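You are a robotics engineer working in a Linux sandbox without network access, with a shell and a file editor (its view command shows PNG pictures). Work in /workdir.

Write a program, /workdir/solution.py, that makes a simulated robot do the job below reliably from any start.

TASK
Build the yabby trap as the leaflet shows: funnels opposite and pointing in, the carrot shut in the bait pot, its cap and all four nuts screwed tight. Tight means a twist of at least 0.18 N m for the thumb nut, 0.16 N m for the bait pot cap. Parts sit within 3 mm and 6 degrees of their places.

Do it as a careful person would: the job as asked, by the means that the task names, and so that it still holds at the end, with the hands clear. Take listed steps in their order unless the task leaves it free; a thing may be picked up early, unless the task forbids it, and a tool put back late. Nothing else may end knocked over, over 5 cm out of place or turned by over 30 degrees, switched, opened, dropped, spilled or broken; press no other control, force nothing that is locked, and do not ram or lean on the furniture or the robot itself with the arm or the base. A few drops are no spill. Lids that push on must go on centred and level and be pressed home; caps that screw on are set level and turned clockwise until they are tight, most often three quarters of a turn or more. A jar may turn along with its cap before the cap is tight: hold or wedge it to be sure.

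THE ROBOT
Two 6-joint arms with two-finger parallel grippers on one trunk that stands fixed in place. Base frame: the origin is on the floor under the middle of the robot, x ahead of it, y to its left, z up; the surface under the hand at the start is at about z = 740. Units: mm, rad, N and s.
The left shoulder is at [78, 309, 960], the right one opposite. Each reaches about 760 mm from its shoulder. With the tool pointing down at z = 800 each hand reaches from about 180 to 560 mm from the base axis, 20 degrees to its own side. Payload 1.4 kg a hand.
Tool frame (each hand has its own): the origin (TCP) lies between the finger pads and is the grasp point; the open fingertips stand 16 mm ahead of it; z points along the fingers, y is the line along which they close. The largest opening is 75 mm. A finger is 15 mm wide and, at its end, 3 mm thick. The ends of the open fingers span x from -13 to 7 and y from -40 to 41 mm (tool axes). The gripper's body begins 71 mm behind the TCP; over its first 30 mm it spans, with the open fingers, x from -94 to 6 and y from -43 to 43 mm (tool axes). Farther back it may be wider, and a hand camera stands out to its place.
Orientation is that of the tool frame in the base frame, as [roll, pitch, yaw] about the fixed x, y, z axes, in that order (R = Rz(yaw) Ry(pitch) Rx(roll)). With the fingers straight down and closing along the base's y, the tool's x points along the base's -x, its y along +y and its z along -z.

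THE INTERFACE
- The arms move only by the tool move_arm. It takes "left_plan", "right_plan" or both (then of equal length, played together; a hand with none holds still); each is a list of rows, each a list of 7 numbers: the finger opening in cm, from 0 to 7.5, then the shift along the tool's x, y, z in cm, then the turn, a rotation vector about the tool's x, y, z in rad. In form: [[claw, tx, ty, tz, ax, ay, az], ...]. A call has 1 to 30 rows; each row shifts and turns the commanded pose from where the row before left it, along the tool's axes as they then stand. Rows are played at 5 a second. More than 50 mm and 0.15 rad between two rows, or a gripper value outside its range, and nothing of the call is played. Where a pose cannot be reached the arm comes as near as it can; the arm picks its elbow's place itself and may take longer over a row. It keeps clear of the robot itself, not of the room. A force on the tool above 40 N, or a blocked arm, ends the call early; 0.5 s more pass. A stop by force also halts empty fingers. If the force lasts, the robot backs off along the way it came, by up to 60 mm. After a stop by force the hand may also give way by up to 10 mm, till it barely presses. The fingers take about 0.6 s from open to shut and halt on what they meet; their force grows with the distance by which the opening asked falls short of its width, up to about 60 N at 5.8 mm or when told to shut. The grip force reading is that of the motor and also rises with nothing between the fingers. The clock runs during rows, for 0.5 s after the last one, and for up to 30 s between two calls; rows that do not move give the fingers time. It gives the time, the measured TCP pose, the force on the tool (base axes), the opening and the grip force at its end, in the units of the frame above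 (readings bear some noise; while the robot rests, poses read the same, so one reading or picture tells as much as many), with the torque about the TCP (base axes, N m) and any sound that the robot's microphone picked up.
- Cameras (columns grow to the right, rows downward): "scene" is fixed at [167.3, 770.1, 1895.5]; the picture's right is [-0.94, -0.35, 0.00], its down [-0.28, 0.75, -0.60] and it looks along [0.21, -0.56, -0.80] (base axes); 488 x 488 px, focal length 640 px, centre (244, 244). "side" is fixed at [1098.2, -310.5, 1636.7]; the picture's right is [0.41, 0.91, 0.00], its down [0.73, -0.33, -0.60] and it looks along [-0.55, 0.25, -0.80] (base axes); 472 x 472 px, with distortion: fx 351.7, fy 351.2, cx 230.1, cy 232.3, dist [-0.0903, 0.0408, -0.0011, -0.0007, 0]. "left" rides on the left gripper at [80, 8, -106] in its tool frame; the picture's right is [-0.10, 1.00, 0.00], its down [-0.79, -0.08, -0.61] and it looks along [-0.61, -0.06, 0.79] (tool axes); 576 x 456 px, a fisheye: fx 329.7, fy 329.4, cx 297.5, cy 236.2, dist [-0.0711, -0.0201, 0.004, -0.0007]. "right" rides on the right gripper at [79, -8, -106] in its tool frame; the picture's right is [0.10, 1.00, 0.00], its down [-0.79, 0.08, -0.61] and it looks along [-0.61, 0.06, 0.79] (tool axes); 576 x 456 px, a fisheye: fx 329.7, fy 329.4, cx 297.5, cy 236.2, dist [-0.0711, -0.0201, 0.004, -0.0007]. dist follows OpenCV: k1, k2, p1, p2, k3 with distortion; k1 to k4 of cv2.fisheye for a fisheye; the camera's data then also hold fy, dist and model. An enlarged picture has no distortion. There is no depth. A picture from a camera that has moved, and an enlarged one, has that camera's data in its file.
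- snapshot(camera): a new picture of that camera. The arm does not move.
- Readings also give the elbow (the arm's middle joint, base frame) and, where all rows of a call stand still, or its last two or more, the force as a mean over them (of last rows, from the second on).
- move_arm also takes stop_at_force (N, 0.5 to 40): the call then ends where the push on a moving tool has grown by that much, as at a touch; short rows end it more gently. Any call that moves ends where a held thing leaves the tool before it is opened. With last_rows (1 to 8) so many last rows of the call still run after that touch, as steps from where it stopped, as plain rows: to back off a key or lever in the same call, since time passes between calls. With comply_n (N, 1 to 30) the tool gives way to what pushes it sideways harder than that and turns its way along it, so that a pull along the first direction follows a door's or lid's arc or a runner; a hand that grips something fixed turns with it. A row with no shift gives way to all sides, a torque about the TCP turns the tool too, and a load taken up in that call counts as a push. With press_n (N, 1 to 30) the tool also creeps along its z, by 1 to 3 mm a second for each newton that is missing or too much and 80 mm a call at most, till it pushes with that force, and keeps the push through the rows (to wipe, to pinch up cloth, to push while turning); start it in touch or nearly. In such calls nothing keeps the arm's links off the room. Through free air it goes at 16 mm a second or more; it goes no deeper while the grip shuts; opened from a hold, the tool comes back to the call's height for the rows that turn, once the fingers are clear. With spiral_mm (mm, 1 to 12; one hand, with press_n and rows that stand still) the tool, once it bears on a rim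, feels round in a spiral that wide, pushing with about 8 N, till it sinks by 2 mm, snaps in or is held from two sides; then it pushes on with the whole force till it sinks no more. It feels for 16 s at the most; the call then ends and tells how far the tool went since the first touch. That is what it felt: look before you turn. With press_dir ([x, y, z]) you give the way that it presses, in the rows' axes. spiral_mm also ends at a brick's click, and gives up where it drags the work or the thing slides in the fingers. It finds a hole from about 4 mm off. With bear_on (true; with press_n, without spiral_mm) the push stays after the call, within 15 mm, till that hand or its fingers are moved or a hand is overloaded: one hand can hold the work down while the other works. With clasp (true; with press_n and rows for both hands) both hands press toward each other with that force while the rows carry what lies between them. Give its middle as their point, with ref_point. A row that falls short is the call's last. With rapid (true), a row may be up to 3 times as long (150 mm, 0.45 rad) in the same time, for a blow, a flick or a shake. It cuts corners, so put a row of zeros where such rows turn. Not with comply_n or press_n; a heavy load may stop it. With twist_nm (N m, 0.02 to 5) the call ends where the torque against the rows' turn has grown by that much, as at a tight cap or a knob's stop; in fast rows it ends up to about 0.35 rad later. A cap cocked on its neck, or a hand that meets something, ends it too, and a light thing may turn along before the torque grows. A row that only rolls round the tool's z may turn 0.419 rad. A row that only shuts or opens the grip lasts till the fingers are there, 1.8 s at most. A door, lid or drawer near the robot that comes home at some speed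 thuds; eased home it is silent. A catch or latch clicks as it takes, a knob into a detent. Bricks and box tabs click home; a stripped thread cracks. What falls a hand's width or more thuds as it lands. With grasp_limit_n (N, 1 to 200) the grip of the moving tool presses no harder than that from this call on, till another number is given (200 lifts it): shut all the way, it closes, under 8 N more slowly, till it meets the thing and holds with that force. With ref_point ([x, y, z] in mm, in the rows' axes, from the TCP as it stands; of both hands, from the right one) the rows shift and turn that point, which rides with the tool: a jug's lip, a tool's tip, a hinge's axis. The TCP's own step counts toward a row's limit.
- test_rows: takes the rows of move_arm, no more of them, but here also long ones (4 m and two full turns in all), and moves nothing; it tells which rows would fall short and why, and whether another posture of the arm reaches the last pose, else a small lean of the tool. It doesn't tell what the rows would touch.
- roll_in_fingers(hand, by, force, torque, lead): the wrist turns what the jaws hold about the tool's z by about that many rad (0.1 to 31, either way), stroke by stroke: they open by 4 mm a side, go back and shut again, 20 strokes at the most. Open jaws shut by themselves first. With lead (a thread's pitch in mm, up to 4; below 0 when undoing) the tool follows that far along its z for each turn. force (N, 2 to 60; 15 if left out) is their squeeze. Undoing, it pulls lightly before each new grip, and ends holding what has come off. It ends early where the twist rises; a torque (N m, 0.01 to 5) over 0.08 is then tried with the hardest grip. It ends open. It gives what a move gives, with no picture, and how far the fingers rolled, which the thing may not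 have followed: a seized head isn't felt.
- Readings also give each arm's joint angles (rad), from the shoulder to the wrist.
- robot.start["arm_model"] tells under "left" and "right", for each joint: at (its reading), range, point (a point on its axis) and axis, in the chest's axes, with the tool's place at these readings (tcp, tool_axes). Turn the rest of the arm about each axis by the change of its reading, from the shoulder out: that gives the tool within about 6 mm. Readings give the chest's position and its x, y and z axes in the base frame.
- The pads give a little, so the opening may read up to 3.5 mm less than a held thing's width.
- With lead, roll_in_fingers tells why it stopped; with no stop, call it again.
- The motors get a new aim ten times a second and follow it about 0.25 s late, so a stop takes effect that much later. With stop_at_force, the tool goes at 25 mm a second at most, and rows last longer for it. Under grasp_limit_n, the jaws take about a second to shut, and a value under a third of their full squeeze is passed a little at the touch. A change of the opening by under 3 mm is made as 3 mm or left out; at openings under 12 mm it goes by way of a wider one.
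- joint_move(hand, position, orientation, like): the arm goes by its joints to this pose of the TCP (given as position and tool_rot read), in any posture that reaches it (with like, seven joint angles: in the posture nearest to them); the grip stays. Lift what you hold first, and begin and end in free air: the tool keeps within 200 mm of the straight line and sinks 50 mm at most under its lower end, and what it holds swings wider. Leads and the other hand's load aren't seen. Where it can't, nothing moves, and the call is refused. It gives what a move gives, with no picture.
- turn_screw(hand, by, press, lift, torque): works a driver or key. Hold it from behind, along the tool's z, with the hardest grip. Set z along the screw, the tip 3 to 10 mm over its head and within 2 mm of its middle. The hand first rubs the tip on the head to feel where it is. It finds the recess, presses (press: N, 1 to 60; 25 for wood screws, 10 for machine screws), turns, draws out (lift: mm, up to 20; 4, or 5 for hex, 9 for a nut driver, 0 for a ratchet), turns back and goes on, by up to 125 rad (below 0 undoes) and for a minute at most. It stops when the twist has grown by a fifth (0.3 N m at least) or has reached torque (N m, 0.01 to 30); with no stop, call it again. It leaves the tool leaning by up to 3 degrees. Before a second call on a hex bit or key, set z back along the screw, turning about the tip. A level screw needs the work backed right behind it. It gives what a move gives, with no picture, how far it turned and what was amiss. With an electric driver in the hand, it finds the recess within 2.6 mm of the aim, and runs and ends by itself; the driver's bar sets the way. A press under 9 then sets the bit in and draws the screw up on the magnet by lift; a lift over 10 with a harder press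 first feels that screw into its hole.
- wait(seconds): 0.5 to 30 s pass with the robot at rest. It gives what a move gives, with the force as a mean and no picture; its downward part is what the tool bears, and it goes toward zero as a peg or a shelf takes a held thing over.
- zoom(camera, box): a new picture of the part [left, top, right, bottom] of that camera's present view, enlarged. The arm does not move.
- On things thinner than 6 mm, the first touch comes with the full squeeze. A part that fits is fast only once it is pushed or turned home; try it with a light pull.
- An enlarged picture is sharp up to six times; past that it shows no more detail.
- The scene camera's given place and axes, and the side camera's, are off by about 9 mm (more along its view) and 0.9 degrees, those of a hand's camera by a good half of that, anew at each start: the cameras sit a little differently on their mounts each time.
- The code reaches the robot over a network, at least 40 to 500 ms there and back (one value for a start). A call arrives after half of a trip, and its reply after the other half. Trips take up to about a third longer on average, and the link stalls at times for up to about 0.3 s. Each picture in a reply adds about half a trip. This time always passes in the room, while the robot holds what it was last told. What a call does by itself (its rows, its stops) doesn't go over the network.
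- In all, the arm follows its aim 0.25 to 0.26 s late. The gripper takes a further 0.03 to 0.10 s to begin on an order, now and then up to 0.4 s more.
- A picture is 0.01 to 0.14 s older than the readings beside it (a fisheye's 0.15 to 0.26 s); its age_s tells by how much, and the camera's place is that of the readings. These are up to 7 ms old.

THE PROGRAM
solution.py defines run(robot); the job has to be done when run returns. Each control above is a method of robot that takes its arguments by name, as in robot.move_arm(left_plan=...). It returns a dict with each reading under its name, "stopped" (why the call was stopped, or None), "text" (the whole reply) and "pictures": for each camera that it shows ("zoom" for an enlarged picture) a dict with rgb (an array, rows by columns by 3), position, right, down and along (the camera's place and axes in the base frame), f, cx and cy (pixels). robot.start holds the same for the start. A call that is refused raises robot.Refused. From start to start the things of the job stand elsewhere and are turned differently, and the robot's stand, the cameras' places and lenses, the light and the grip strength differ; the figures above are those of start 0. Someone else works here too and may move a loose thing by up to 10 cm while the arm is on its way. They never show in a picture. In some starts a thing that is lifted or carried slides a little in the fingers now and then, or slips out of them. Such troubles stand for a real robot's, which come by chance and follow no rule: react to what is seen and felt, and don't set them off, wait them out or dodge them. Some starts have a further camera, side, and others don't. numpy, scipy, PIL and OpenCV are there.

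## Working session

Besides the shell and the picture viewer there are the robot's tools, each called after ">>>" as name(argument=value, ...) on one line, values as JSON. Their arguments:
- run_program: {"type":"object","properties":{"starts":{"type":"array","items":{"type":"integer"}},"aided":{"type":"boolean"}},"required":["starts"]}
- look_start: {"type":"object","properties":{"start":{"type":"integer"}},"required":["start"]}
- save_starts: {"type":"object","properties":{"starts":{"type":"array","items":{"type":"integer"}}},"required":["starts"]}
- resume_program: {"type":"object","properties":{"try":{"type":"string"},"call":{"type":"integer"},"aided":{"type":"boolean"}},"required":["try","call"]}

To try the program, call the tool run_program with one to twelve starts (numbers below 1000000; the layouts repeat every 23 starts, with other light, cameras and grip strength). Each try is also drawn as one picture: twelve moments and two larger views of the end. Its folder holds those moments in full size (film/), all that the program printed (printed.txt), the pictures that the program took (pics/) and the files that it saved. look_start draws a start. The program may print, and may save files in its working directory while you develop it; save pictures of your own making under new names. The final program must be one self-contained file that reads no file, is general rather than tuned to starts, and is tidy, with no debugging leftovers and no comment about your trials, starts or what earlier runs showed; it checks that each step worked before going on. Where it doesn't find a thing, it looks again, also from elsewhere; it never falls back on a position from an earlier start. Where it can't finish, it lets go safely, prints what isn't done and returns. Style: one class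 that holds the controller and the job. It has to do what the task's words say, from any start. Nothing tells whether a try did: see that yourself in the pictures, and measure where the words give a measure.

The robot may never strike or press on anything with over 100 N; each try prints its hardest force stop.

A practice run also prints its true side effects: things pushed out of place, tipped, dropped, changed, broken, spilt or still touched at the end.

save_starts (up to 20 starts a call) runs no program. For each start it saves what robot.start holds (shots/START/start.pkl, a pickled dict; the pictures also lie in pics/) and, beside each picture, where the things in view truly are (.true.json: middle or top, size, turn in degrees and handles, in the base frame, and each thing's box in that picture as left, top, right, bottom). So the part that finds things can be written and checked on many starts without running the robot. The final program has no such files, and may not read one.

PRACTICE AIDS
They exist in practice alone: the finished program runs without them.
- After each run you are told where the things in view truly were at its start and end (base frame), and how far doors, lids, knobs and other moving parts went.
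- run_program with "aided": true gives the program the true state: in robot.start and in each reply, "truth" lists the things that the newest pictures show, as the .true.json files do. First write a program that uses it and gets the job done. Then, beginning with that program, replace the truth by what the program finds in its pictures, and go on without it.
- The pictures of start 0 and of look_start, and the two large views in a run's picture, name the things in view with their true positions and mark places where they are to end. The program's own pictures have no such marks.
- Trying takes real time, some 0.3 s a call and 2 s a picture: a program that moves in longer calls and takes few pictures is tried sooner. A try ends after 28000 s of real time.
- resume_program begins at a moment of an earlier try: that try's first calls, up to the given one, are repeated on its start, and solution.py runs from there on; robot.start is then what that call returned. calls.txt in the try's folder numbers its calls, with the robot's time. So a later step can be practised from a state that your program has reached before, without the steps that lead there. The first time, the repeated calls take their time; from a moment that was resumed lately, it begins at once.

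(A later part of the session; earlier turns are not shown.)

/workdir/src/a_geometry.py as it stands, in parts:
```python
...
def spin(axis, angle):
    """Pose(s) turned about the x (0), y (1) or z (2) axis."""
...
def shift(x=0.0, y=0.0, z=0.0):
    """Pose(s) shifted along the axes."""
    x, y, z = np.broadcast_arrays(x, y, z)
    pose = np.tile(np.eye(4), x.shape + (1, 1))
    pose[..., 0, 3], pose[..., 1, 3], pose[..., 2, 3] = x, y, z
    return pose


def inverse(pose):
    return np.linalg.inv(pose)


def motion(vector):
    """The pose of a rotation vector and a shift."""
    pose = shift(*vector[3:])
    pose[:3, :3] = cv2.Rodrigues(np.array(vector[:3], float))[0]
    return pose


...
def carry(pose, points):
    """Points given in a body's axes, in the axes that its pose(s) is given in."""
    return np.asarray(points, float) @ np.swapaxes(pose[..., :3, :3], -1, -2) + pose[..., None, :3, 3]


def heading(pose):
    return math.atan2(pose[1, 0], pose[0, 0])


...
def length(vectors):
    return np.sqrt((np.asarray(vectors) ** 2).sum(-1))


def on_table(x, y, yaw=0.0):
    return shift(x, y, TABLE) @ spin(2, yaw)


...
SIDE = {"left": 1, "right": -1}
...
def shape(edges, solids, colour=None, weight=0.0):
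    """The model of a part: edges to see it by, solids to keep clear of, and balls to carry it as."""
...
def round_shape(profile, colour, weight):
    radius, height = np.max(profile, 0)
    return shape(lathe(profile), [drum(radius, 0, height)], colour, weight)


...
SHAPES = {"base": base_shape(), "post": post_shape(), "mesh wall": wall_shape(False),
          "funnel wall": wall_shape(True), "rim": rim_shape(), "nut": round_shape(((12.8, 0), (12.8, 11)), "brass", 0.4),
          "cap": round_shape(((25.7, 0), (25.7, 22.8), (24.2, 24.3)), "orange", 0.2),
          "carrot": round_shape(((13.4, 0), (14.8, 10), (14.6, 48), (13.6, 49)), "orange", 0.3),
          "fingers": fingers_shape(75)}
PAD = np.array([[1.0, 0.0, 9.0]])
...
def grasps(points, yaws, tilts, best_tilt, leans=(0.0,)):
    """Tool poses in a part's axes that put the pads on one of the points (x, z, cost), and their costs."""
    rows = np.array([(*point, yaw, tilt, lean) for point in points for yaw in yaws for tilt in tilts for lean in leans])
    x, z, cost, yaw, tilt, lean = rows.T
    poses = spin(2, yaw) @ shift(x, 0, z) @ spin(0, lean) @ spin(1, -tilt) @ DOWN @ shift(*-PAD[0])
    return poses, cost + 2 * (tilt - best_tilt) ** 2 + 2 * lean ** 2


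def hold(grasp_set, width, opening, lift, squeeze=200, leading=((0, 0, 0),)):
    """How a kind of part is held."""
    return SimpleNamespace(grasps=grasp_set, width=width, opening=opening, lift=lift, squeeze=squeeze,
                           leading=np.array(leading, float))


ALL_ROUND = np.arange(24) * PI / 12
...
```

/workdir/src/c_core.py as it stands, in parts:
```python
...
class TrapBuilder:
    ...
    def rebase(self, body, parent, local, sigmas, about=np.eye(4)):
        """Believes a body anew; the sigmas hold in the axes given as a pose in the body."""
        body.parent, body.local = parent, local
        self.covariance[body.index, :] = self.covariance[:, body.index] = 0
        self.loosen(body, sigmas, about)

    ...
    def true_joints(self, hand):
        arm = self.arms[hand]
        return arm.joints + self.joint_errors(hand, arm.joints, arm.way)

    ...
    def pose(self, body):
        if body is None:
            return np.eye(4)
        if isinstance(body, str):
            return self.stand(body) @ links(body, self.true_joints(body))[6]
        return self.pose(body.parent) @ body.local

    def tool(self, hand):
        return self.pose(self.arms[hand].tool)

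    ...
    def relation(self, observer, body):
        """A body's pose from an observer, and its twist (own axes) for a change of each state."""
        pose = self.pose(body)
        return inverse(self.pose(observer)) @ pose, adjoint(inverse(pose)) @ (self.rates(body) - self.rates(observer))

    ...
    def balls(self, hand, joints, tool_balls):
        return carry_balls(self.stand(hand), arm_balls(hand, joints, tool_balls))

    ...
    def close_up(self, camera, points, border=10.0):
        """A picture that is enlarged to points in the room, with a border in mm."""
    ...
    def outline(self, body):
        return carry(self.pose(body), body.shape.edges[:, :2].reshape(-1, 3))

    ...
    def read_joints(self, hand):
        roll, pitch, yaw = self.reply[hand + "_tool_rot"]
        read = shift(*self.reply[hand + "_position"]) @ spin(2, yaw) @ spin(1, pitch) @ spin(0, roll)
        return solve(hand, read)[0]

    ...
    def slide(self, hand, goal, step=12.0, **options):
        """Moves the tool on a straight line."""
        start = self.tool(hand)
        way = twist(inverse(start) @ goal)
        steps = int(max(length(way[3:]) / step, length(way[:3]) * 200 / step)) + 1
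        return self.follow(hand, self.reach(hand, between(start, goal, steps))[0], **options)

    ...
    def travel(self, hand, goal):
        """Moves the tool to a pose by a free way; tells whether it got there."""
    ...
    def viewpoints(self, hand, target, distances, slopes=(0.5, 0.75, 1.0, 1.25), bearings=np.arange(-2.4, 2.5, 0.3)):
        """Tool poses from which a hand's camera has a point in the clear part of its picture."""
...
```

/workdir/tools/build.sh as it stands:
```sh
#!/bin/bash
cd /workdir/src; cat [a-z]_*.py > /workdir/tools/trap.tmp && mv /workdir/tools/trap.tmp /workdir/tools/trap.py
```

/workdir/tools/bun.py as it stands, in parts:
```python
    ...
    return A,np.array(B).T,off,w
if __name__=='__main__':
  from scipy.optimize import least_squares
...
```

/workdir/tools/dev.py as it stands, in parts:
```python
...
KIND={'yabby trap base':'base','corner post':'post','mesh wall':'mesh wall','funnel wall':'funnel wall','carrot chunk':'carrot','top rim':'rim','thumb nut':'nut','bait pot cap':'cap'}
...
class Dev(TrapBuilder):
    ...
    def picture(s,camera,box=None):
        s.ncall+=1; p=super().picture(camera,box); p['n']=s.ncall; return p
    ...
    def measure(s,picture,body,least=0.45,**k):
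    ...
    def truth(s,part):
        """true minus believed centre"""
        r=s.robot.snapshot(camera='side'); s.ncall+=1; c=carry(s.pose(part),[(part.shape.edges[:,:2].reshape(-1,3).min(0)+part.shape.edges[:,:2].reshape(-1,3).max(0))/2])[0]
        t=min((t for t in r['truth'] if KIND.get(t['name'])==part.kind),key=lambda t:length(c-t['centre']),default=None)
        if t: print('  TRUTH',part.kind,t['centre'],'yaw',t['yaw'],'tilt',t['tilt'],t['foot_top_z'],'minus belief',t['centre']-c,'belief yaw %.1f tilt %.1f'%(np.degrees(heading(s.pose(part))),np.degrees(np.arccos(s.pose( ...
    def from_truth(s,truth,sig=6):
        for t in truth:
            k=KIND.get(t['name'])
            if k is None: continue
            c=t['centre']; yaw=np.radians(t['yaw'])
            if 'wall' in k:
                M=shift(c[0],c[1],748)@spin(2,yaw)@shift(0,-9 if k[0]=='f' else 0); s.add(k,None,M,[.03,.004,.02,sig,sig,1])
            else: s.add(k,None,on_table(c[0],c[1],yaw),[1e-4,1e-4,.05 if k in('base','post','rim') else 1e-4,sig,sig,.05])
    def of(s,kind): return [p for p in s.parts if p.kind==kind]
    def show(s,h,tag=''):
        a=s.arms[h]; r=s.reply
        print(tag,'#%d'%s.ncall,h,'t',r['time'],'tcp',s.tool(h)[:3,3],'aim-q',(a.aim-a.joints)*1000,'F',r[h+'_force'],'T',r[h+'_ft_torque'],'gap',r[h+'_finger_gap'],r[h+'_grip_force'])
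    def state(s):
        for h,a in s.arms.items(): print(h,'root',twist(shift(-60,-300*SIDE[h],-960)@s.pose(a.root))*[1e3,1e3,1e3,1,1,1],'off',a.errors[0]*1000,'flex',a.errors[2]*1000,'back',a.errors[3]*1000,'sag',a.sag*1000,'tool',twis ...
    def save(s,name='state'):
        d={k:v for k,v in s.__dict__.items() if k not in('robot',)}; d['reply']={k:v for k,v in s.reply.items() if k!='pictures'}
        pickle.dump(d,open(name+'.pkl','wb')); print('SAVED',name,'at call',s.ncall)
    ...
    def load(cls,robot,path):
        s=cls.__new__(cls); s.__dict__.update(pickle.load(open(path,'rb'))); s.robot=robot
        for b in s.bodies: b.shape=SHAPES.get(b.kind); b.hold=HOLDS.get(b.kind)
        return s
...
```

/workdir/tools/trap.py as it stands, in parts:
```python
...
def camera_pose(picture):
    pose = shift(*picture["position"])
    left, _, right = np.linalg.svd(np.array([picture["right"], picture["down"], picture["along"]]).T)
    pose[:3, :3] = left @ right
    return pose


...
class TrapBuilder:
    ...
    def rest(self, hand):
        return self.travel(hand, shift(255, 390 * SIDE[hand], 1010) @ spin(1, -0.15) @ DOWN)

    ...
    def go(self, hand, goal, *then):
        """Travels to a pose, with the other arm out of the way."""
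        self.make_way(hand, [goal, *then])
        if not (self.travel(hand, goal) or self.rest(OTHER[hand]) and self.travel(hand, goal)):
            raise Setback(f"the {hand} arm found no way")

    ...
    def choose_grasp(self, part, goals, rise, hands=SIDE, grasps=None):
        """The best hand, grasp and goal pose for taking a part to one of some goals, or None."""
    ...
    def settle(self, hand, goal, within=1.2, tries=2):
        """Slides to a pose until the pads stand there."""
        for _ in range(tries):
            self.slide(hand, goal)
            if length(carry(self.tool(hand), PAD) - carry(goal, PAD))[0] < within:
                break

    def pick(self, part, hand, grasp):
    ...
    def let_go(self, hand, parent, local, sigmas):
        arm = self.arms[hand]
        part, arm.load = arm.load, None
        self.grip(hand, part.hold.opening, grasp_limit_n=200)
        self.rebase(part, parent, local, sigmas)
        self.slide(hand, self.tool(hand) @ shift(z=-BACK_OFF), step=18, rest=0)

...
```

```bash
cd /workdir; python3 - <<'E'
import re
p='src/a_geometry.py'; s=open(p).read()
s=s.replace('round_shape(((12.8, 0), (12.8, 11)), "brass", 0.4)','round_shape(((13.1, 2.4), (13.1, 12.4)), "brass", 0.4)')
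s=s.replace('round_shape(((25.7, 0), (25.7, 22.8), (24.2, 24.3)), "orange", 0.2)','round_shape(((25.9, 0), (25.9, 22.7), (24.2, 24.4)), "orange", 0.2)')
s=s.replace('round_shape(((13.4, 0), (14.8, 10), (14.6, 48), (13.6, 49)), "orange", 0.3)','round_shape(((13.0, 0), (14.6, 9.4), (14.5, 47.5), (13.6, 48.6)), "orange", 0.3)')
open(p,'w').write(s)
p='tools/dev.py'; s=open(p).read()
s=s.replace("    def of(s,kind)","""    def views(s,h,part,n,dist,target=None,box=None,**k):
        c=s.outline(part).mean(0) if target is None else target
        tools,q=s.viewpoints(h,c,dist,**k); used=[]
        for i in range(n):
            if not len(q): return
            d=np.min([length(tools[:,:3,2]-u[:3,2])+length(tools[:,:3,0]-u[:3,0])*.5 for u in used],0) if used else -length(q-s.true_joints(h))
            j=int(np.argmax(d)); used.append(tools[j])
            if not s.travel(h,tools[j]): print('no way'); continue
            s.measure(s.close_up(h,s.outline(part) if box is None else box),part,0.3)
    def of(s,kind)""")
open(p,'w').write(s)
E
tools/build.sh
cat > solution.py <<'E'
import sys; sys.path.insert(0,'/workdir/tools')
from dev import *
def run(robot):
    s=Dev(robot); s.from_truth(robot.start['truth'],2)
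    base=s.of('base')[0]
    for h in SIDE: s.measure(dict(robot.start['pictures'][h],camera=h),s.arms[h].tool)
    for h in SIDE:
        s.views(h,base,3,(260,330),target=s.pose(base)[:3,3]); s.rest(h)
    s.state(); s.save('s0')
    part=s.of('carrot')[0]
    goal=s.pose(base)@shift(z=8)
    ch=s.choose_grasp(part,[goal@spin(2,a) for a in ALL_ROUND],55); print(ch)
    h=ch.hand
    s.pick(part,h,ch.grasp); s.show(h,'picked'); s.truth(part)
    s.measure(s.close_up(h,s.outline(part)),part); s.truth(part)
    hover=shift(z=50)@ch.goal
    s.go(h,hover@inverse(part.local))
    s.measure(s.close_up(h,carry(s.pose(base),[[x,y,z] for x in(-25,25) for y in (-25,25) for z in (10,50)])),base)
    s.measure(s.picture(h),base)
    s.settle(h,hover@inverse(part.local)); s.show(h,'hover'); s.truth(part)
    s.slide(h,ch.goal@inverse(part.local),step=6); s.show(h,'down'); s.truth(part)
    s.let_go(h,base,shift(z=6),[.05,.05,1e-4,2,2,.5]); s.truth(part); s.measure(s.close_up(h,s.outline(part)),part)
    s.save('s1')
    part=s.of('cap')[0]
    goal=s.pose(base)@shift(z=38)
    ch=s.choose_grasp(part,[goal@spin(2,a) for a in ALL_ROUND],40,grasps=grasps([(0,17,0)],ALL_ROUND,[0],0)); print(ch)
    h=ch.hand
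    s.pick(part,h,ch.grasp); s.show(h,'picked'); s.truth(part)
    s.measure(s.close_up(h,s.outline(part)),part); s.truth(part)
    hover=shift(z=24)@ch.goal
    s.go(h,hover@inverse(part.local))
    s.measure(s.picture(h),base)
    s.settle(h,hover@inverse(part.local)); s.show(h,'hover'); s.truth(part)
    s.save('s2')
    for z in (16,10,4,0,-4,-8,-12):
        s.slide(h,shift(z=z)@ch.goal@inverse(part.local),step=4,free=False); s.show(h,'z %d'%z); s.truth(part)
    s.save('s3')
    r=robot.roll_in_fingers(hand=h,by=8,force=20,torque=0.25,lead=3); print(r['text'])
    s.truth(part)
E
```

```text
(no output)
```

>>> run_program(starts=[19], aided=true)

```text
start 19: the program crashed; ended at 0 s after 0 calls; force stops 0; side effects: none; picture: runs/010_start19/film.png
truly, at the start (base frame, mm): yabby trap base middle [301.0, 7.0, 811.0], turned -177.0 degrees; corner post middle [362.0, 451.0, 796.0], turned -102.0 degrees; mesh wall middle [556.0, 143.0, 800.0], turned 2.0 degrees; corner post middle [420.0, 386.0, 796.0], turned -99.0 degrees; mesh wall middle [554.0, 197.0, 800.0], turned 2.0 degrees; corner post middle [465.0, 511.0, 796.0], turned -89.0 degrees; funnel wall middle [551.0, 260.0, 800.0], turned 2.0 degrees; corner post middle [354.0, 334.0, 796.0], turned -70.0 degrees; funnel wall middle [550.0, 314.0, 800.0], turned 2.0 degrees; carrot chunk middle [428.0, -336.0, 764.0], turned -105.0 degrees; top rim middle [767.0, -253.0, 764.0], turned -5.0 degrees; thumb nut middle [344.0, -422.0, 746.0], turned 110.0 degrees; thumb nut middle [302.0, -204.0, 746.0], turned 41.0 degrees; thumb nut middle [543.0, -369.0, 746.0], turned -108.0 degrees; thumb nut middle [521.0, -574.0, 746.0], turned -37.0 degrees; bait pot cap middle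 [497.0, -134.0, 752.0], turned -16.0 degrees
truly, at the end (base frame, mm): yabby trap base middle [301.0, 7.0, 811.0], turned -177.0 degrees; corner post middle [362.0, 451.0, 796.0], turned -102.0 degrees; mesh wall middle [556.0, 143.0, 800.0], turned 2.0 degrees; corner post middle [420.0, 386.0, 796.0], turned -99.0 degrees; mesh wall middle [554.0, 197.0, 800.0], turned 2.0 degrees; corner post middle [465.0, 511.0, 796.0], turned -89.0 degrees; funnel wall middle [551.0, 260.0, 800.0], turned 2.0 degrees; corner post middle [354.0, 334.0, 796.0], turned -70.0 degrees; funnel wall middle [550.0, 314.0, 800.0], turned 2.0 degrees; carrot chunk middle [428.0, -336.0, 764.0], turned -105.0 degrees; top rim middle [767.0, -253.0, 764.0], turned -5.0 degrees; thumb nut middle [344.0, -422.0, 746.0], turned 110.0 degrees; thumb nut middle [302.0, -204.0, 746.0], turned 41.0 degrees; thumb nut middle [543.0, -369.0, 746.0], turned -108.0 degrees; thumb nut middle [521.0, -574.0, 746.0], turned -37.0 degrees; bait pot cap middle [497.0, -134.0, 752.0], turned -16.0 degrees
  fit 1 pic None left fingers OK match 0.84 n 103 surprise 1.9 move [ 0.22 -0.18  0.37  5.16 -2.66 -5.44] (0.21s)
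  fit 2 pic None right fingers OK match 0.87 n 106 surprise 2.4 move [ 0.24 -0.35  0.16  6.01 -5.08 -7.26] (0.18s)
Traceback (most recent call last):
  File "solution.py", line 8, in run
    s.views(h,base,3,(260,330),target=s.pose(base)[:3,3]); s.rest(h)
    ~~~~~~~^^^^^^^^^^^^^^^^^^^^^^^^^^^^^^^^^^^^^^^^^^^^^^
  File "/workdir/tools/dev.py", line 62, in views
    tools,q=s.viewpoints(h,c,dist,**k); used=[]
            ~~~~~~~~~~~~^^^^^^^^^^^^^^
  File "/workdir/tools/trap.py", line 1013, in viewpoints
    good[good] = self.room_check(hand)(joints[good]) > 20
                 ~~~~~~~~~~~~~~~~~~~~~^^^^^^^^^^^^^^
  File "/workdir/tools/trap.py", line 951, in room
    own = self.balls(hand, joints, fine)
  File "/workdir/tools/trap.py", line 776, in balls
    return carry_balls(self.stand(hand), arm_balls(hand, joints, tool_balls))
  File "/workdir/tools/trap.py", line 213, in carry_balls
    centres = carry(pose, balls[:, :3])
  File "/workdir/tools/trap.py", line 70, in carry
    return np.asarray(points, float) @ np.swapaxes(pose[..., :3, :3], -1, -2) + pose[..., None, :3, 3]
           ~~~~~~~~~~~~~~~~~~~~~~~~~~^~~~~~~~~~~~~~~~~~~~~~~~~~~~~~~~~~~~~~~~
ValueError: matmul: Input operand 1 has a mismatch in its core dimension 0, with gufunc signature (n?,k),(k,m?)->(n?,m?) (size 3 is different from 4)
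```

```bash
cd /workdir; python3 - <<'E'
p='src/a_geometry.py'; s=open(p).read()
s=s.replace('''    centres = carry(pose, balls[:, :3])
    return np.concatenate([centres, np.broadcast_to(balls[:, 3:], centres.shape[:-1] + (1,))], -1)''','''    centres = carry(pose, balls[..., :3])
    return np.concatenate([centres, np.broadcast_to(balls[..., 3:], centres.shape[:-1] + (1,))], -1)''')
open(p,'w').write(s)
E
tools/build.sh
cat > tools/mock0.py <<'E'
"""tiny kinematic stand-in to catch python errors"""
import sys,pickle,json; sys.path.insert(0,'/workdir/tools')
from dev import *
class Mock:
    class Refused(Exception): pass
    def __init__(s,n):
        s.start=pickle.load(open(f'/workdir/shots/{n}/start.pkl','rb'))
        T=[]
        for c in ('scene','side','left','right'):
            try:
                for t in json.load(open(f'/workdir/shots/{n}/pics/000_{c}.true.json'))['things']:
                    if not any(u['name']==t['name'] and u['centre']==t['centre'] for u in T): T.append(t)
            except FileNotFoundError: pass
        s.start['truth']=T; s.r=dict(s.start); s.P={}
        for h in SIDE:
            r,p,y=s.r[h+'_tool_rot']; s.P[h]=shift(*s.r[h+'_position'])@spin(2,y)@spin(1,p)@spin(0,r)
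        s.mount={h:inverse(s.P[h])@camera_pose(s.start['pictures'][h]) for h in SIDE}; s.width=None
    def rep(s):
        for h in SIDE:
            a=s.P[h]; s.r[h+'_position']=a[:3,3].tolist(); s.r[h+'_tool_rot']=[math.atan2(a[2,1],a[2,2]),-math.asin(a[2,0]),heading(a)]
        s.r['stopped']=None; s.r['text']=''; return dict(s.r)
    def move_arm(s,left_plan=None,right_plan=None,**k):
        for h,pl in (('left',left_plan),('right',right_plan)):
            for r in pl or []:
                s.P[h]=s.P[h]@motion(np.r_[r[4:],np.array(r[1:4])*10]); s.r[h+'_finger_gap']=r[0]*10; s.r['time']+=.2
        s.r['time']+=.5; return s.rep()
    def joint_move(s,hand,position,orientation,**k):
        s.P[hand]=shift(*position)@spin(2,orientation[2])@spin(1,orientation[1])@spin(0,orientation[0]); return s.rep()
    def roll_in_fingers(s,**k): return s.rep()
    def wait(s,**k): return s.rep()
    def snapshot(s,camera):
        p=dict(s.start['pictures'].get(camera,s.start['pictures']['scene']))
        if camera in SIDE:
            C=s.P[camera]@s.mount[camera]; p.update(position=C[:3,3],right=C[:3,0],down=C[:3,1],along=C[:3,2])
        return dict(pictures={camera:p},truth=s.start['truth'])
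    def zoom(s,camera,box): return dict(pictures=dict(zoom=s.snapshot(camera)['pictures'][camera]))
def patch():
    Dev.dump=False; Dev.quiet=True
    def measure(s,picture,body,least=0.45,**k):
        pose=s.relation(s.cameras[picture['camera']],body)[0]
        return SimpleNamespace(pose=pose,match=1,surprise=0,points=100)
    Dev.measure=measure; Dev.save=lambda s,n='':None
    og=Dev.grip
    def grip(s,h,claw,*a,**k):
        r=og(s,h,claw,*a,**k)
        if claw==0:
            c=carry(s.tool(h),PAD)[0]; p=min((p for p in s.parts if p.hold),key=lambda p:length(carry(s.pose(p),p.shape.balls[:,:3])-c).min()); s.arms[h].gap=s.robot.r[h+'_finger_gap']=p.hold.width
        return r
    Dev.grip=grip
if __name__=='__main__':
    patch(); import runpy
    runpy.run_path('/workdir/solution.py')['run'](Mock(int(sys.argv[1])))
E
cd /tmp && time python3 /workdir/tools/mock0.py 19 2>&1 | tail -30 | cut -c1-200
```

```text
  TRUTH carrot [428.0, -336.0, 764.0] yaw -105.0 tilt 0 [740.0, 789.0] minus belief [ 123.71 -339.54   -5.13] belief yaw -12.0 tilt 0.5
  TRUTH carrot [428.0, -336.0, 764.0] yaw -105.0 tilt 0 [740.0, 789.0] minus belief [ 127.  -343.    -6.3] belief yaw -177.0 tilt 0.0
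namespace(hand='right', grasp=array([[-0.87, -0.5 ,  0.  ,  0.87],
       [-0.5 ,  0.87,  0.  ,  0.5 ],
       [-0.  ,  0.  , -1.  , 26.  ],
       [ 0.  ,  0.  ,  0.  ,  1.  ]]), goal=array([[  0.95,  -0.31,   0.  , 301.  ],
       [  0.31,   0.95,   0.  ,   7.  ],
       [  0.  ,   0.  ,   1.  , 778.  ],
       [  0.  ,   0.  ,   0.  ,   1.  ]]))
picked #46 right t 72.50000000000036 tcp [ 504.02 -133.83  818.61] aim-q [-0. -0.  0. -0.  0. -0.] F [0.5, 0.2, -0.3] T [-0.01, 0.0, -0.04] gap 0.0 0.0
  TRUTH cap [497.0, -134.0, 752.0] yaw -16.0 tilt 0 [740.0, 765.0] minus belief [ -3.12   0.67 -44.28] belief yaw -16.3 tilt 1.0
  TRUTH cap [497.0, -134.0, 752.0] yaw -16.0 tilt 0 [740.0, 765.0] minus belief [ -3.12   0.67 -44.28] belief yaw -16.3 tilt 1.0
hover #53 right t 78.00000000000041 tcp [302.87   9.68 838.81] aim-q [-0. -0.  0. -0.  0.  0.] F [0.5, 0.2, -0.3] T [-0.01, 0.0, -0.04] gap 0.0 0.0
  TRUTH cap [497.0, -134.0, 752.0] yaw -16.0 tilt 0 [740.0, 765.0] minus belief [ 196.93 -140.37  -64.54] belief yaw 18.1 tilt 0.3
z 16 #55 right t 79.30000000000042 tcp [304.4    8.13 822.56] aim-q [-0. -0.  0. -0.  0.  0.] F [0.5, 0.2, -0.3] T [-0.01, 0.0, -0.04] gap 0.0 0.0
  TRUTH cap [497.0, -134.0, 752.0] yaw -16.0 tilt 0 [740.0, 765.0] minus belief [ 195.76 -138.81  -48.34] belief yaw 17.8 tilt 0.7
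z 10 #57 right t 80.20000000000043 tcp [304.37  11.57 824.43] aim-q [-0. -0.  0. -0.  0.  0.] F [0.5, 0.2, -0.3] T [-0.01, 0.0, -0.04] gap 0.0 0.0
  TRUTH cap [497.0, -134.0, 752.0] yaw -16.0 tilt 0 [740.0, 765.0] minus belief [ 195.29 -142.44  -50.12] belief yaw 18.1 tilt 0.7
z 4 #59 right t 81.50000000000044 tcp [304.28   7.98 810.58] aim-q [-0. -0.  0. -0.  0.  0.] F [0.5, 0.2, -0.3] T [-0.01, 0.0, -0.04] gap 0.0 0.0
  TRUTH cap [497.0, -134.0, 752.0] yaw -16.0 tilt 0 [740.0, 765.0] minus belief [ 195.89 -138.66  -36.36] belief yaw 17.8 tilt 0.7
z 0 #61 right t 82.40000000000045 tcp [305.43  12.91 815.42] aim-q [ 0. -0.  0. -0.  0.  0.] F [0.5, 0.2, -0.3] T [-0.01, 0.0, -0.04] gap 0.0 0.0
  TRUTH cap [497.0, -134.0, 752.0] yaw -16.0 tilt 0 [740.0, 765.0] minus belief [ 194.17 -143.86  -41.09] belief yaw 18.1 tilt 1.0
z -4 #63 right t 83.50000000000045 tcp [304.2    7.88 802.59] aim-q [ 0. -0.  0. -0.  0.  0.] F [0.5, 0.2, -0.3] T [-0.01, 0.0, -0.04] gap 0.0 0.0
  TRUTH cap [497.0, -134.0, 752.0] yaw -16.0 tilt 0 [740.0, 765.0] minus belief [ 195.97 -138.56  -28.37] belief yaw 17.8 tilt 0.7
z -8 #65 right t 84.40000000000046 tcp [305.47  12.96 807.41] aim-q [-0. -0.  0. -0.  0.  0.] F [0.5, 0.2, -0.3] T [-0.01, 0.0, -0.04] gap 0.0 0.0
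  TRUTH cap [497.0, -134.0, 752.0] yaw -16.0 tilt 0 [740.0, 765.0] minus belief [ 194.13 -143.91  -33.09] belief yaw 18.1 tilt 0.9
z -12 #67 right t 85.50000000000047 tcp [304.12   7.78 794.6 ] aim-q [-0. -0.  0. -0.  0.  0.] F [0.5, 0.2, -0.3] T [-0.01, 0.0, -0.04] gap 0.0 0.0
  TRUTH cap [497.0, -134.0, 752.0] yaw -16.0 tilt 0 [740.0, 765.0] minus belief [ 196.05 -138.46  -20.38] belief yaw 17.8 tilt 0.7

  TRUTH cap [497.0, -134.0, 752.0] yaw -16.0 tilt 0 [740.0, 765.0] minus belief [ 196.05 -138.46  -20.38] belief yaw 17.8 tilt 0.7
real	0m1.483s
user	0m1.556s
sys	0m0.052s
```

>>> run_program(starts=[19], aided=true)

```text
start 19: the program crashed; ended at 89 s after 43 calls; force stops 0; side effects: none; picture: runs/011_start19/film.png
truly, at the start (base frame, mm): yabby trap base middle [301.0, 7.0, 811.0], turned -177.0 degrees; corner post middle [362.0, 451.0, 796.0], turned -102.0 degrees; mesh wall middle [556.0, 143.0, 800.0], turned 2.0 degrees; corner post middle [420.0, 386.0, 796.0], turned -99.0 degrees; mesh wall middle [554.0, 197.0, 800.0], turned 2.0 degrees; corner post middle [465.0, 511.0, 796.0], turned -89.0 degrees; funnel wall middle [551.0, 260.0, 800.0], turned 2.0 degrees; corner post middle [354.0, 334.0, 796.0], turned -70.0 degrees; funnel wall middle [550.0, 314.0, 800.0], turned 2.0 degrees; carrot chunk middle [428.0, -336.0, 764.0], turned -105.0 degrees; top rim middle [767.0, -253.0, 764.0], turned -5.0 degrees; thumb nut middle [344.0, -422.0, 746.0], turned 110.0 degrees; thumb nut middle [302.0, -204.0, 746.0], turned 41.0 degrees; thumb nut middle [543.0, -369.0, 746.0], turned -108.0 degrees; thumb nut middle [521.0, -574.0, 746.0], turned -37.0 degrees; bait pot cap middle [497.0, -134.0, 752.0], turned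 -16.0 degrees
truly, at the end (base frame, mm): yabby trap base middle [302.0, 7.0, 811.0], turned -177.0 degrees; corner post middle [362.0, 451.0, 796.0], turned -102.0 degrees; mesh wall middle [556.0, 143.0, 800.0], turned 2.0 degrees; corner post middle [420.0, 386.0, 796.0], turned -99.0 degrees; mesh wall middle [554.0, 197.0, 800.0], turned 2.0 degrees; corner post middle [465.0, 511.0, 796.0], turned -89.0 degrees; funnel wall middle [551.0, 260.0, 800.0], turned 2.0 degrees; corner post middle [354.0, 334.0, 796.0], turned -70.0 degrees; funnel wall middle [550.0, 314.0, 800.0], turned 2.0 degrees; carrot chunk middle [300.0, 7.0, 771.0], turned -13.0 degrees; top rim middle [767.0, -253.0, 764.0], turned -5.0 degrees; thumb nut middle [344.0, -422.0, 746.0], turned 110.0 degrees; thumb nut middle [302.0, -204.0, 746.0], turned 41.0 degrees; thumb nut middle [543.0, -369.0, 746.0], turned -108.0 degrees; thumb nut middle [521.0, -574.0, 746.0], turned -37.0 degrees; bait pot cap middle [553.0, -209.0, 752.0], turned -11.0 degrees
way [-0.41  1.   -1.    1.   -1.    0.14] tip [-0.83  0.51  0.14]
hover #31 right t 71.2 tcp [299.87   4.35 855.12] aim-q [-4.02  7.57 -6.86 -4.68 -2.6  -1.64] F [-2.3, -4.4, -1.1] T [0.03, -0.02, -0.01] gap 27.9 16.2
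  TRUTH carrot [299.0, 5.0, 825.0] yaw -13.0 tilt 0 [800.0, 849.0] minus belief [-0.45 -1.9   2.58] belief yaw -13.1 tilt 0.2
  follow #33 right 9 miss [ -0.16   4.54 -10.59   6.5   -2.14   1.91] way [-0.41  1.    1.   -1.   -1.    0.66] tip [0.5  1.39 0.51]
down #33 right t 74.2 tcp [301.19   5.22 805.52] aim-q [-0.61  6.29  8.36 -4.89  4.25 -1.32] F [-0.2, -0.5, 1.2] T [-0.04, 0.03, -0.06] gap 27.9 16.1
  TRUTH carrot [300.0, 7.0, 775.0] yaw -13.0 tilt 0 [750.0, 799.0] minus belief [-0.81 -0.87  2.17] belief yaw -13.2 tilt 0.1
  follow #36 right 4 miss [-2.94  3.44  4.15  2.42 -0.99 -3.96] way [-1. -1. -1.  1. -1. -1.] tip [-0.32 -2.44 -2.01]
  TRUTH carrot [300.0, 7.0, 771.0] yaw -13.0 tilt 0 [747.0, 796.0] minus belief [-1.32 -0.27  0.7 ] belief yaw -177.7 tilt 0.0
  fit 13 pic 38 right carrot REJECTED match 0.28 n 29 surprise 0.9 move [ 0.96  2.01  0.    0.68 -0.59  0.11] (0.06s)
SAVED s1 at call 38
namespace(hand='right', grasp=array([[-0.87, -0.5 ,  0.  ,  0.87],
       [-0.5 ,  0.87,  0.  ,  0.5 ],
       [-0.  ,  0.  , -1.  , 26.  ],
       [ 0.  ,  0.  ,  0.  ,  1.  ]]), goal=array([[  0.95,  -0.3 ,   0.  , 301.32],
       [  0.3 ,   0.95,  -0.  ,   7.27],
       [ -0.  ,   0.  ,   1.  , 778.  ],
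       [  0.  ,   0.  ,   0.  ,   1.  ]]))
  follow #39 right 19 miss [-0.16 -8.09  4.38  2.76  3.48  3.7 ] way [-1.  1. -1.  1. -1.  1.] tip [-0.39 -0.67  2.8 ]
  fit 14 pic 40 right cap OK match 0.87 n 93 surprise 0.8 move [-0.03  0.03 -0.01 -1.08 -1.57 -0.32] (0.05s)
  follow #41 right 6 miss [ 2.11 -7.46  6.44 -3.27 -1.44 -0.23] way [-0.88  1.    1.   -1.   -1.   -1.  ] tip [-0.12  1.24  1.87]
  follow #42 right 1 miss [ -1.38   6.47 -12.75  14.83  -0.97   0.02] way [-1.  1. -1.  1. -1. -1.] tip [-0.75 -0.78  0.37]
Traceback (most recent call last):
  File "solution.py", line 28, in run
    s.pick(part,h,ch.grasp); s.show(h,'picked'); s.truth(part)
    ~~~~~~^^^^^^^^^^^^^^^^^
  File "/workdir/tools/trap.py", line 1086, in pick
    raise Setback(f"the fingers missed the {part.kind}")
trap.Setback: the fingers missed the cap
```

```bash
cd /workdir; cut -c1-190 runs/011_start19/printed.txt | head -60; cat runs/011_start19/calls.txt | cut -c1-150 | tail -8
```

```text
  fit 1 pic None left fingers OK match 0.84 n 103 surprise 1.9 move [ 0.22 -0.18  0.37  5.16 -2.66 -5.44] (0.19s)
  fit 2 pic None right fingers OK match 0.87 n 106 surprise 2.4 move [ 0.24 -0.35  0.16  6.01 -5.08 -7.26] (0.17s)
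  follow #2 left 18 miss [ 0.86  1.73  5.39 -6.22 -3.89  0.89] way [ 1.  1.  1. -1. -1. -1.] tip [-0.74 -0.61 -1.85]
  fit 3 pic 3 left base OK match 0.81 n 341 surprise 0.8 move [-0.66 -0.29 -1.04  0.94 -1.93 -5.67] (0.16s)
  follow #5 left 24 miss [ 1.26 -2.68  0.05  5.4  -3.6   1.97] way [ 1.  1. -1.  1.  1.  1.] tip [-1.35  0.43  0.92]
  fit 4 pic 6 left base OK match 0.85 n 381 surprise 1.9 move [ 0.16 -0.44 -0.08 -1.01  0.21  3.07] (0.23s)
  follow #7 left 19 miss [-4.76  2.5  -4.67  0.73  1.   -1.77] way [-1.  1. -1. -1. -1. -1.] tip [2.26 0.6  0.07]
  fit 5 pic 8 left base OK match 0.86 n 268 surprise 1.2 move [-0.19 -0.09 -0.03  1.1  -0.35 -0.8 ] (0.20s)
  follow #9 left 17 miss [ 0.17 -2.45 -4.12  2.98  0.51  0.04] way [-1. -1.  1.  1. -1. -1.] tip [0.03 0.06 1.51]
  follow #11 right 9 miss [ 0.97 -6.29 16.34 -8.87 -6.74  0.28] way [ 1.  1. -1.  1. -1. -1.] tip [-2.22 -0.41 -1.48]
  fit 6 pic 12 right base OK match 0.90 n 325 surprise 1.7 move [-0.57  1.29 -0.05 -0.98 -7.66  1.63] (0.25s)
  follow #13 right 20 miss [ 2.39  0.78 -1.25 -4.16  6.2   9.27] way [-1. -1.  1. -1. -1. -1.] tip [ 0.78  0.27 -0.29]
  fit 7 pic 14 right base OK match 0.79 n 523 surprise 1.9 move [-0.02  0.39 -0.33 -0.85 -2.6  -0.72] (0.22s)
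  follow #16 right 30 miss [ 1.52  2.65 -1.53  3.41 -4.27 -5.19] way [ 1.  1. -1.  1.  1.  1.] tip [-1.57 -0.22 -0.75]
  fit 8 pic 17 right base OK match 0.76 n 414 surprise 1.4 move [-0.38  0.19  0.08 -1.35 -1.55  0.87] (0.22s)
  follow #18 right 19 miss [-3.76 -1.19 -6.93  5.54 -1.09 -5.46] way [-1. -1.  1.  1. -1. -1.] tip [-0.18 -0.84  1.94]
left root [  0.1  -19.47   0.01  -0.05   2.84  -0.23] off [  4.11   6.84  -5.19  -2.79 -13.76   8.22] flex [0.   0.87 0.81 7.19 3.61 0.  ] back [-1.94 -0.49 -0.24  0.01 -0.77 -0.38] sag [ 0.
right root [ -4.78 -16.56  -0.04   2.1   -0.94   2.11] off [-11.41   9.79   6.36   6.29 -13.8   -3.67] flex [0.   0.6  0.92 6.29 3.66 0.  ] back [-2.59 -0.59 -0.2  -0.06 -0.72 -0.38] sag [-0
SAVED s0 at call 18
namespace(hand='right', grasp=array([[ 0.26, -0.97, -0.  , -0.26],
       [-0.97, -0.26,  0.  ,  0.97],
       [-0.  ,  0.  , -1.  , 55.  ],
       [ 0.  ,  0.  ,  0.  ,  1.  ]]), goal=array([[  0.97,   0.23,  -0.  , 300.38],
       [ -0.23,   0.97,  -0.  ,   6.46],
       [  0.  ,   0.  ,   1.  , 748.  ],
       [  0.  ,   0.  ,   0.  ,   1.  ]]))
  follow #19 right 11 miss [-1.43 -0.11  4.93 -3.8   0.36 -2.04] way [ 1.  1. -1. -1.  1.  1.] tip [-0.74 -0.61 -1.07]
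  fit 9 pic 20 right carrot OK match 0.93 n 55 surprise 1.6 move [ 0.25 -0.22 -0.27  4.   -1.92  0.82] (0.07s)
  follow #21 right 5 miss [-0.79  2.08 -5.72  6.58 -2.14 -0.51] way [-1.    1.    1.   -1.    1.    0.33] tip [0.19 0.03 0.55]
  follow #23 right 3 miss [ 0.65  4.27  3.86  0.03 -0.4  -0.35] way [-1.   -1.   -1.    1.    0.72  0.53] tip [-1.93  0.46 -2.13]
picked #23 right t 61.2 tcp [ 424.08 -337.59  826.32] aim-q [ -0.54 -15.65 -11.28   8.81  -0.05   1.32] F [1.8, 0.5, -1.6] T [-0.04, 0.0, -0.01] gap 27.9 16.3
  TRUTH carrot [426.0, -336.0, 797.0] yaw -105.0 tilt 0 [772.0, 822.0] minus belief [ 1.31  1.44 -0.12] belief yaw -105.3 tilt 0.6
  fit 10 pic 25 right carrot OK match 0.83 n 31 surprise 2.7 move [-0.41 -0.09  0.08 -0.66  1.29 -3.62] (0.05s)
  TRUTH carrot [426.0, -337.0, 797.0] yaw -105.0 tilt 0 [772.0, 822.0] minus belief [-0.05 -0.02  3.  ] belief yaw -105.2 tilt 0.9
  follow #27 right 23 miss [ 2.88 -8.24 12.28 -6.22 -6.64  0.55] way [ 1.  1. -1. -1. -1. -1.] tip [-2.67  0.03  0.14]
  fit 11 pic 28 right base OK match 0.77 n 128 surprise 2.1 move [-0.22  0.12  0.05 -0.21 -0.47 -0.16] (0.23s)
  fit 12 pic 29 right base OK match 0.78 n 330 surprise 1.6 move [ 0.07  0.   -0.01 -0.01  0.09 -0.15] (0.02s)
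  follow #30 right 1 miss [ 1.07 -2.1   2.11  6.03  3.73 -0.83] way [-1.  1. -1.  1.  1. -1.] tip [-0.83 -1.66  0.66]
  follow #31 right 1 miss [ 1.8   3.16 -5.45  5.92 -1.3   2.03] way [-0.41  1.   -1.    1.   -1.    0.14] tip [-0.83  0.51  0.14]
hover #31 right t 71.2 tcp [299.87   4.35 855.12] aim-q [-4.02  7.57 -6.86 -4.68 -2.6  -1.64] F [-2.3, -4.4, -1.1] T [0.03, -0.02, -0.01] gap 27.9 16.2
  TRUTH carrot [299.0, 5.0, 825.0] yaw -13.0 tilt 0 [800.0, 849.0] minus belief [-0.45 -1.9   2.58] belief yaw -13.1 tilt 0.2
  follow #33 right 9 miss [ -0.16   4.54 -10.59   6.5   -2.14   1.91] way [-0.41  1.    1.   -1.   -1.    0.66] tip [0.5  1.39 0.51]
down #33 right t 74.2 tcp [301.19   5.22 805.52] aim-q [-0.61  6.29  8.36 -4.89  4.25 -1.32] F [-0.2, -0.5, 1.2] T [-0.04, 0.03, -0.06] gap 27.9 16.1
  TRUTH carrot [300.0, 7.0, 775.0] yaw -13.0 tilt 0 [750.0, 799.0] minus belief [-0.81 -0.87  2.17] belief yaw -13.2 tilt 0.1
  follow #36 right 4 miss [-2.94  3.44  4.15  2.42 -0.99 -3.96] way [-1. -1. -1.  1. -1. -1.] tip [-0.32 -2.44 -2.01]
  TRUTH carrot [300.0, 7.0, 771.0] yaw -13.0 tilt 0 [747.0, 796.0] minus belief [-1.32 -0.27  0.7 ] belief yaw -177.7 tilt 0.0
  fit 13 pic 38 right carrot REJECTED match 0.28 n 29 surprise 0.9 move [ 0.96  2.01  0.    0.68 -0.59  0.11] (0.06s)
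SAVED s1 at call 38
namespace(hand='right', grasp=array([[-0.87, -0.5 ,  0.  ,  0.87],
       [-0.5 ,  0.87,  0.  ,  0.5 ],
       [-0.  ,  0.  , -1.  , 26.  ],
       [ 0.  ,  0.  ,  0.  ,  1.  ]]), goal=array([[  0.95,  -0.3 ,   0.  , 301.32],
       [  0.3 ,   0.95,  -0.  ,   7.27],
       [ -0.  ,   0.  ,   1.  , 778.  ],
       [  0.  ,   0.  ,   0.  ,   1.  ]]))
  follow #39 right 19 miss [-0.16 -8.09  4.38  2.76  3.48  3.7 ] way [-1.  1. -1.  1. -1.  1.] tip [-0.39 -0.67  2.8 ]
  fit 14 pic 40 right cap OK match 0.87 n 93 surprise 0.8 move [-0.03  0.03 -0.01 -1.08 -1.57 -0.32] (0.05s)
  follow #41 right 6 miss [ 2.11 -7.46  6.44 -3.27 -1.44 -0.23] way [-0.88  1.    1.   -1.   -1.   -1.  ] tip [-0.12  1.24  1.87]
  follow #42 right 1 miss [ -1.38   6.47 -12.75  14.83  -0.97   0.02] way [-1.  1. -1.  1. -1. -1.] tip [-0.75 -0.78  0.37]
Traceback (most recent call last):
36 77.3 s move_arm
37 77.5 s snapshot
38 77.8 s zoom
39 83.6 s move_arm
40 83.8 s zoom
41 86.0 s move_arm
42 87.1 s move_arm
43 88.5 s move_arm
```

View /workdir/runs/011_start19/film.png

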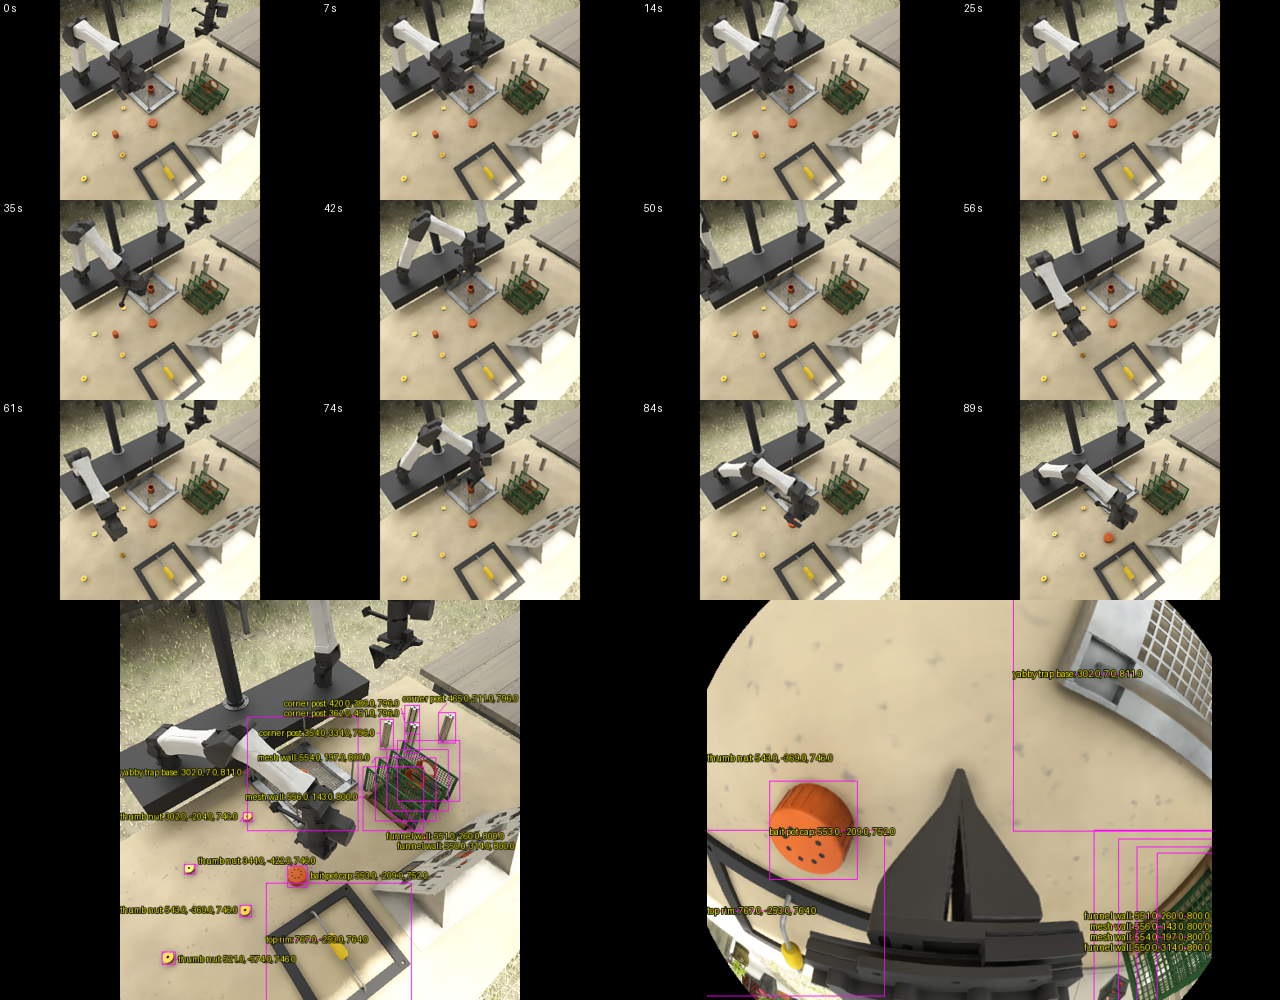

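```bash
cd /workdir; python3 - <<'E'
p='tools/dev.py'; s=open(p).read()
s=s.replace("    def of(s,kind)","""    def refind(s,part):
        r=s.robot.snapshot(camera='scene'); r2=s.robot.snapshot(camera='side'); s.ncall+=2; c=s.pose(part)[:3,3]
        t=min((t for t in r['truth']+r2['truth'] if KIND.get(t['name'])==part.kind),key=lambda t:length(c-t['centre']))
        s.rebase(part,None,on_table(*t['centre'][:2],np.radians(t['yaw'])),[1e-4,1e-4,.05 if part.kind in('base','post','rim') else 1e-4,3,3,.05])
    def of(s,kind)""")
open(p,'w').write(s)
E
cat > solution.py <<'E'
import sys; sys.path.insert(0,'/workdir/tools')
from dev import *
def run(robot):
    s=Dev.load(robot,'/workdir/runs/011_start19/s1.pkl'); base=s.of('base')[0]
    part=s.of('cap')[0]
    goal=s.pose(base)@shift(z=38)
    for k in range(2):
        ch=s.choose_grasp(part,[goal@spin(2,a) for a in ALL_ROUND],40,grasps=grasps([(0,17,0)],ALL_ROUND,[0,.15,.3],0)); print(ch)
        h=ch.hand
        try: s.pick(part,h,ch.grasp); break
        except Setback as e:
            print(e); s.grip(h,75); s.slide(h,s.tool(h)@shift(z=-60)); s.refind(part)
            s.pick(part,h,ch.grasp@shift(z=0) if 0 else s.choose_grasp(part,[on_table(470,-250,a) for a in ALL_ROUND],40).grasp)
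            s.go(h,on_table(470,-250,heading(s.pose(part)))@shift(z=30)@inverse(part.local)); s.settle(h,on_table(470,-250,heading(s.pose(part)))@shift(z=1)@inverse(part.local))
            s.let_go(h,None,on_table(470,-250),[1e-4,1e-4,1e-4,3,3,.05])
    s.show(h,'picked'); s.truth(part)
    s.measure(s.close_up(h,s.outline(part)),part); s.truth(part)
    hover=shift(z=24)@ch.goal
    s.go(h,hover@inverse(part.local))
    s.measure(s.picture(h),base)
    s.settle(h,hover@inverse(part.local)); s.show(h,'hover'); s.truth(part)
    s.save('s2')
    for z in (16,10,4,0,-4,-8,-12):
        s.slide(h,shift(z=z)@ch.goal@inverse(part.local),step=4,free=False); s.show(h,'z %d'%z); s.truth(part)
    s.save('s3')
    r=robot.roll_in_fingers(hand=h,by=8,force=20,torque=0.25,lead=3); print(r['text'])
    s.truth(part)
E
```

```text
(no output)
```

>>> resume_program(try="011_start19", call=38, aided=true)

```text
start 19: the program crashed; ended at 84 s after 1 calls; force stops 0; side effects: none; picture: runs/012_start19/film.png
truly, at the start (base frame, mm): yabby trap base middle [301.0, 7.0, 811.0], turned -177.0 degrees; corner post middle [362.0, 451.0, 796.0], turned -102.0 degrees; mesh wall middle [556.0, 143.0, 800.0], turned 2.0 degrees; corner post middle [420.0, 386.0, 796.0], turned -99.0 degrees; mesh wall middle [554.0, 197.0, 800.0], turned 2.0 degrees; corner post middle [465.0, 511.0, 796.0], turned -89.0 degrees; funnel wall middle [551.0, 260.0, 800.0], turned 2.0 degrees; corner post middle [354.0, 334.0, 796.0], turned -70.0 degrees; funnel wall middle [550.0, 314.0, 800.0], turned 2.0 degrees; carrot chunk middle [428.0, -336.0, 764.0], turned -105.0 degrees; top rim middle [767.0, -253.0, 764.0], turned -5.0 degrees; thumb nut middle [344.0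, -422.0, 746.0], turned 110.0 degrees; thumb nut middle [302.0, -204.0, 746.0], turned 41.0 degrees; thumb nut middle [543.0, -369.0, 746.0], turned -108.0 degrees; thumb nut middle [521.0, -574.0, 746.0], turned -37.0 degrees; bait pot cap middle [497.0, -134.0, 752.0], turned -16.0 degrees
truly, at the end (base frame, mm): yabby trap base middle [302.0, 7.0, 811.0], turned -177.0 degrees; corner post middle [362.0, 451.0, 796.0], turned -102.0 degrees; mesh wall middle [556.0, 143.0, 800.0], turned 2.0 degrees; corner post middle [420.0, 386.0, 796.0], turned -99.0 degrees; mesh wall middle [554.0, 197.0, 800.0], turned 2.0 degrees; corner post middle [465.0, 511.0, 796.0], turned -89.0 degrees; funnel wall middle [551.0, 260.0, 800.0], turned 2.0 degrees; corner post middle [354.0, 334.0, 796.0], turned -70.0 degrees; funnel wall middle [550.0, 314.0, 800.0], turned 2.0 degrees; carrot chunk middle [300.0, 7.0, 771.0], turned -13.0 degrees; top rim middle [767.0, -253.0, 764.0], turned -5.0 degrees; thumb nut middle [344.0, -422.0, 746.0], turned 110.0 degrees; thumb nut middle [302.0, -204.0, 746.0], turned 41.0 degrees; thumb nut middle [543.0, -369.0, 746.0], turned -108.0 degrees; thumb nut middle [521.0, -574.0, 746.0], turned -37.0 degrees; bait pot cap middle [497.0, -134.0, 752.0], turned -16.0 degrees
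namespace(hand='right', grasp=array([[-0.86, -0.5 ,  0.13, -0.31],
       [-0.49,  0.87,  0.07, -0.18],
       [-0.15,  0.  , -0.99, 26.05],
       [ 0.  ,  0.  ,  0.  ,  1.  ]]), goal=array([[  0.95,  -0.3 ,   0.  , 301.32],
       [  0.3 ,   0.95,  -0.  ,   7.27],
       [ -0.  ,   0.  ,   1.  , 778.  ],
       [  0.  ,   0.  ,   0.  ,   1.  ]]))
  follow #39 right 20 miss [-3.37 -3.62 -0.45  3.53 -4.05 -0.12] way [-1.  1. -1.  1.  1.  1.] tip [ 0.13 -0.86  1.72]
Traceback (most recent call last):
  File "solution.py", line 10, in run
    try: s.pick(part,h,ch.grasp); break
         ~~~~~~^^^^^^^^^^^^^^^^^
  File "/workdir/tools/trap.py", line 1081, in pick
    if not self.measure(self.close_up(hand, self.outline(part)), part):
                        ~~~~~~~~~~~~~^^^^^^^^^^^^^^^^^^^^^^^^^^
  File "/workdir/tools/trap.py", line 791, in close_up
    lens = self.robot.start["pictures"][camera]
           ~~~~~~~~~~~~~~~~~~~~~~~~~~~~^^^^^^^^
KeyError: 'right'
```

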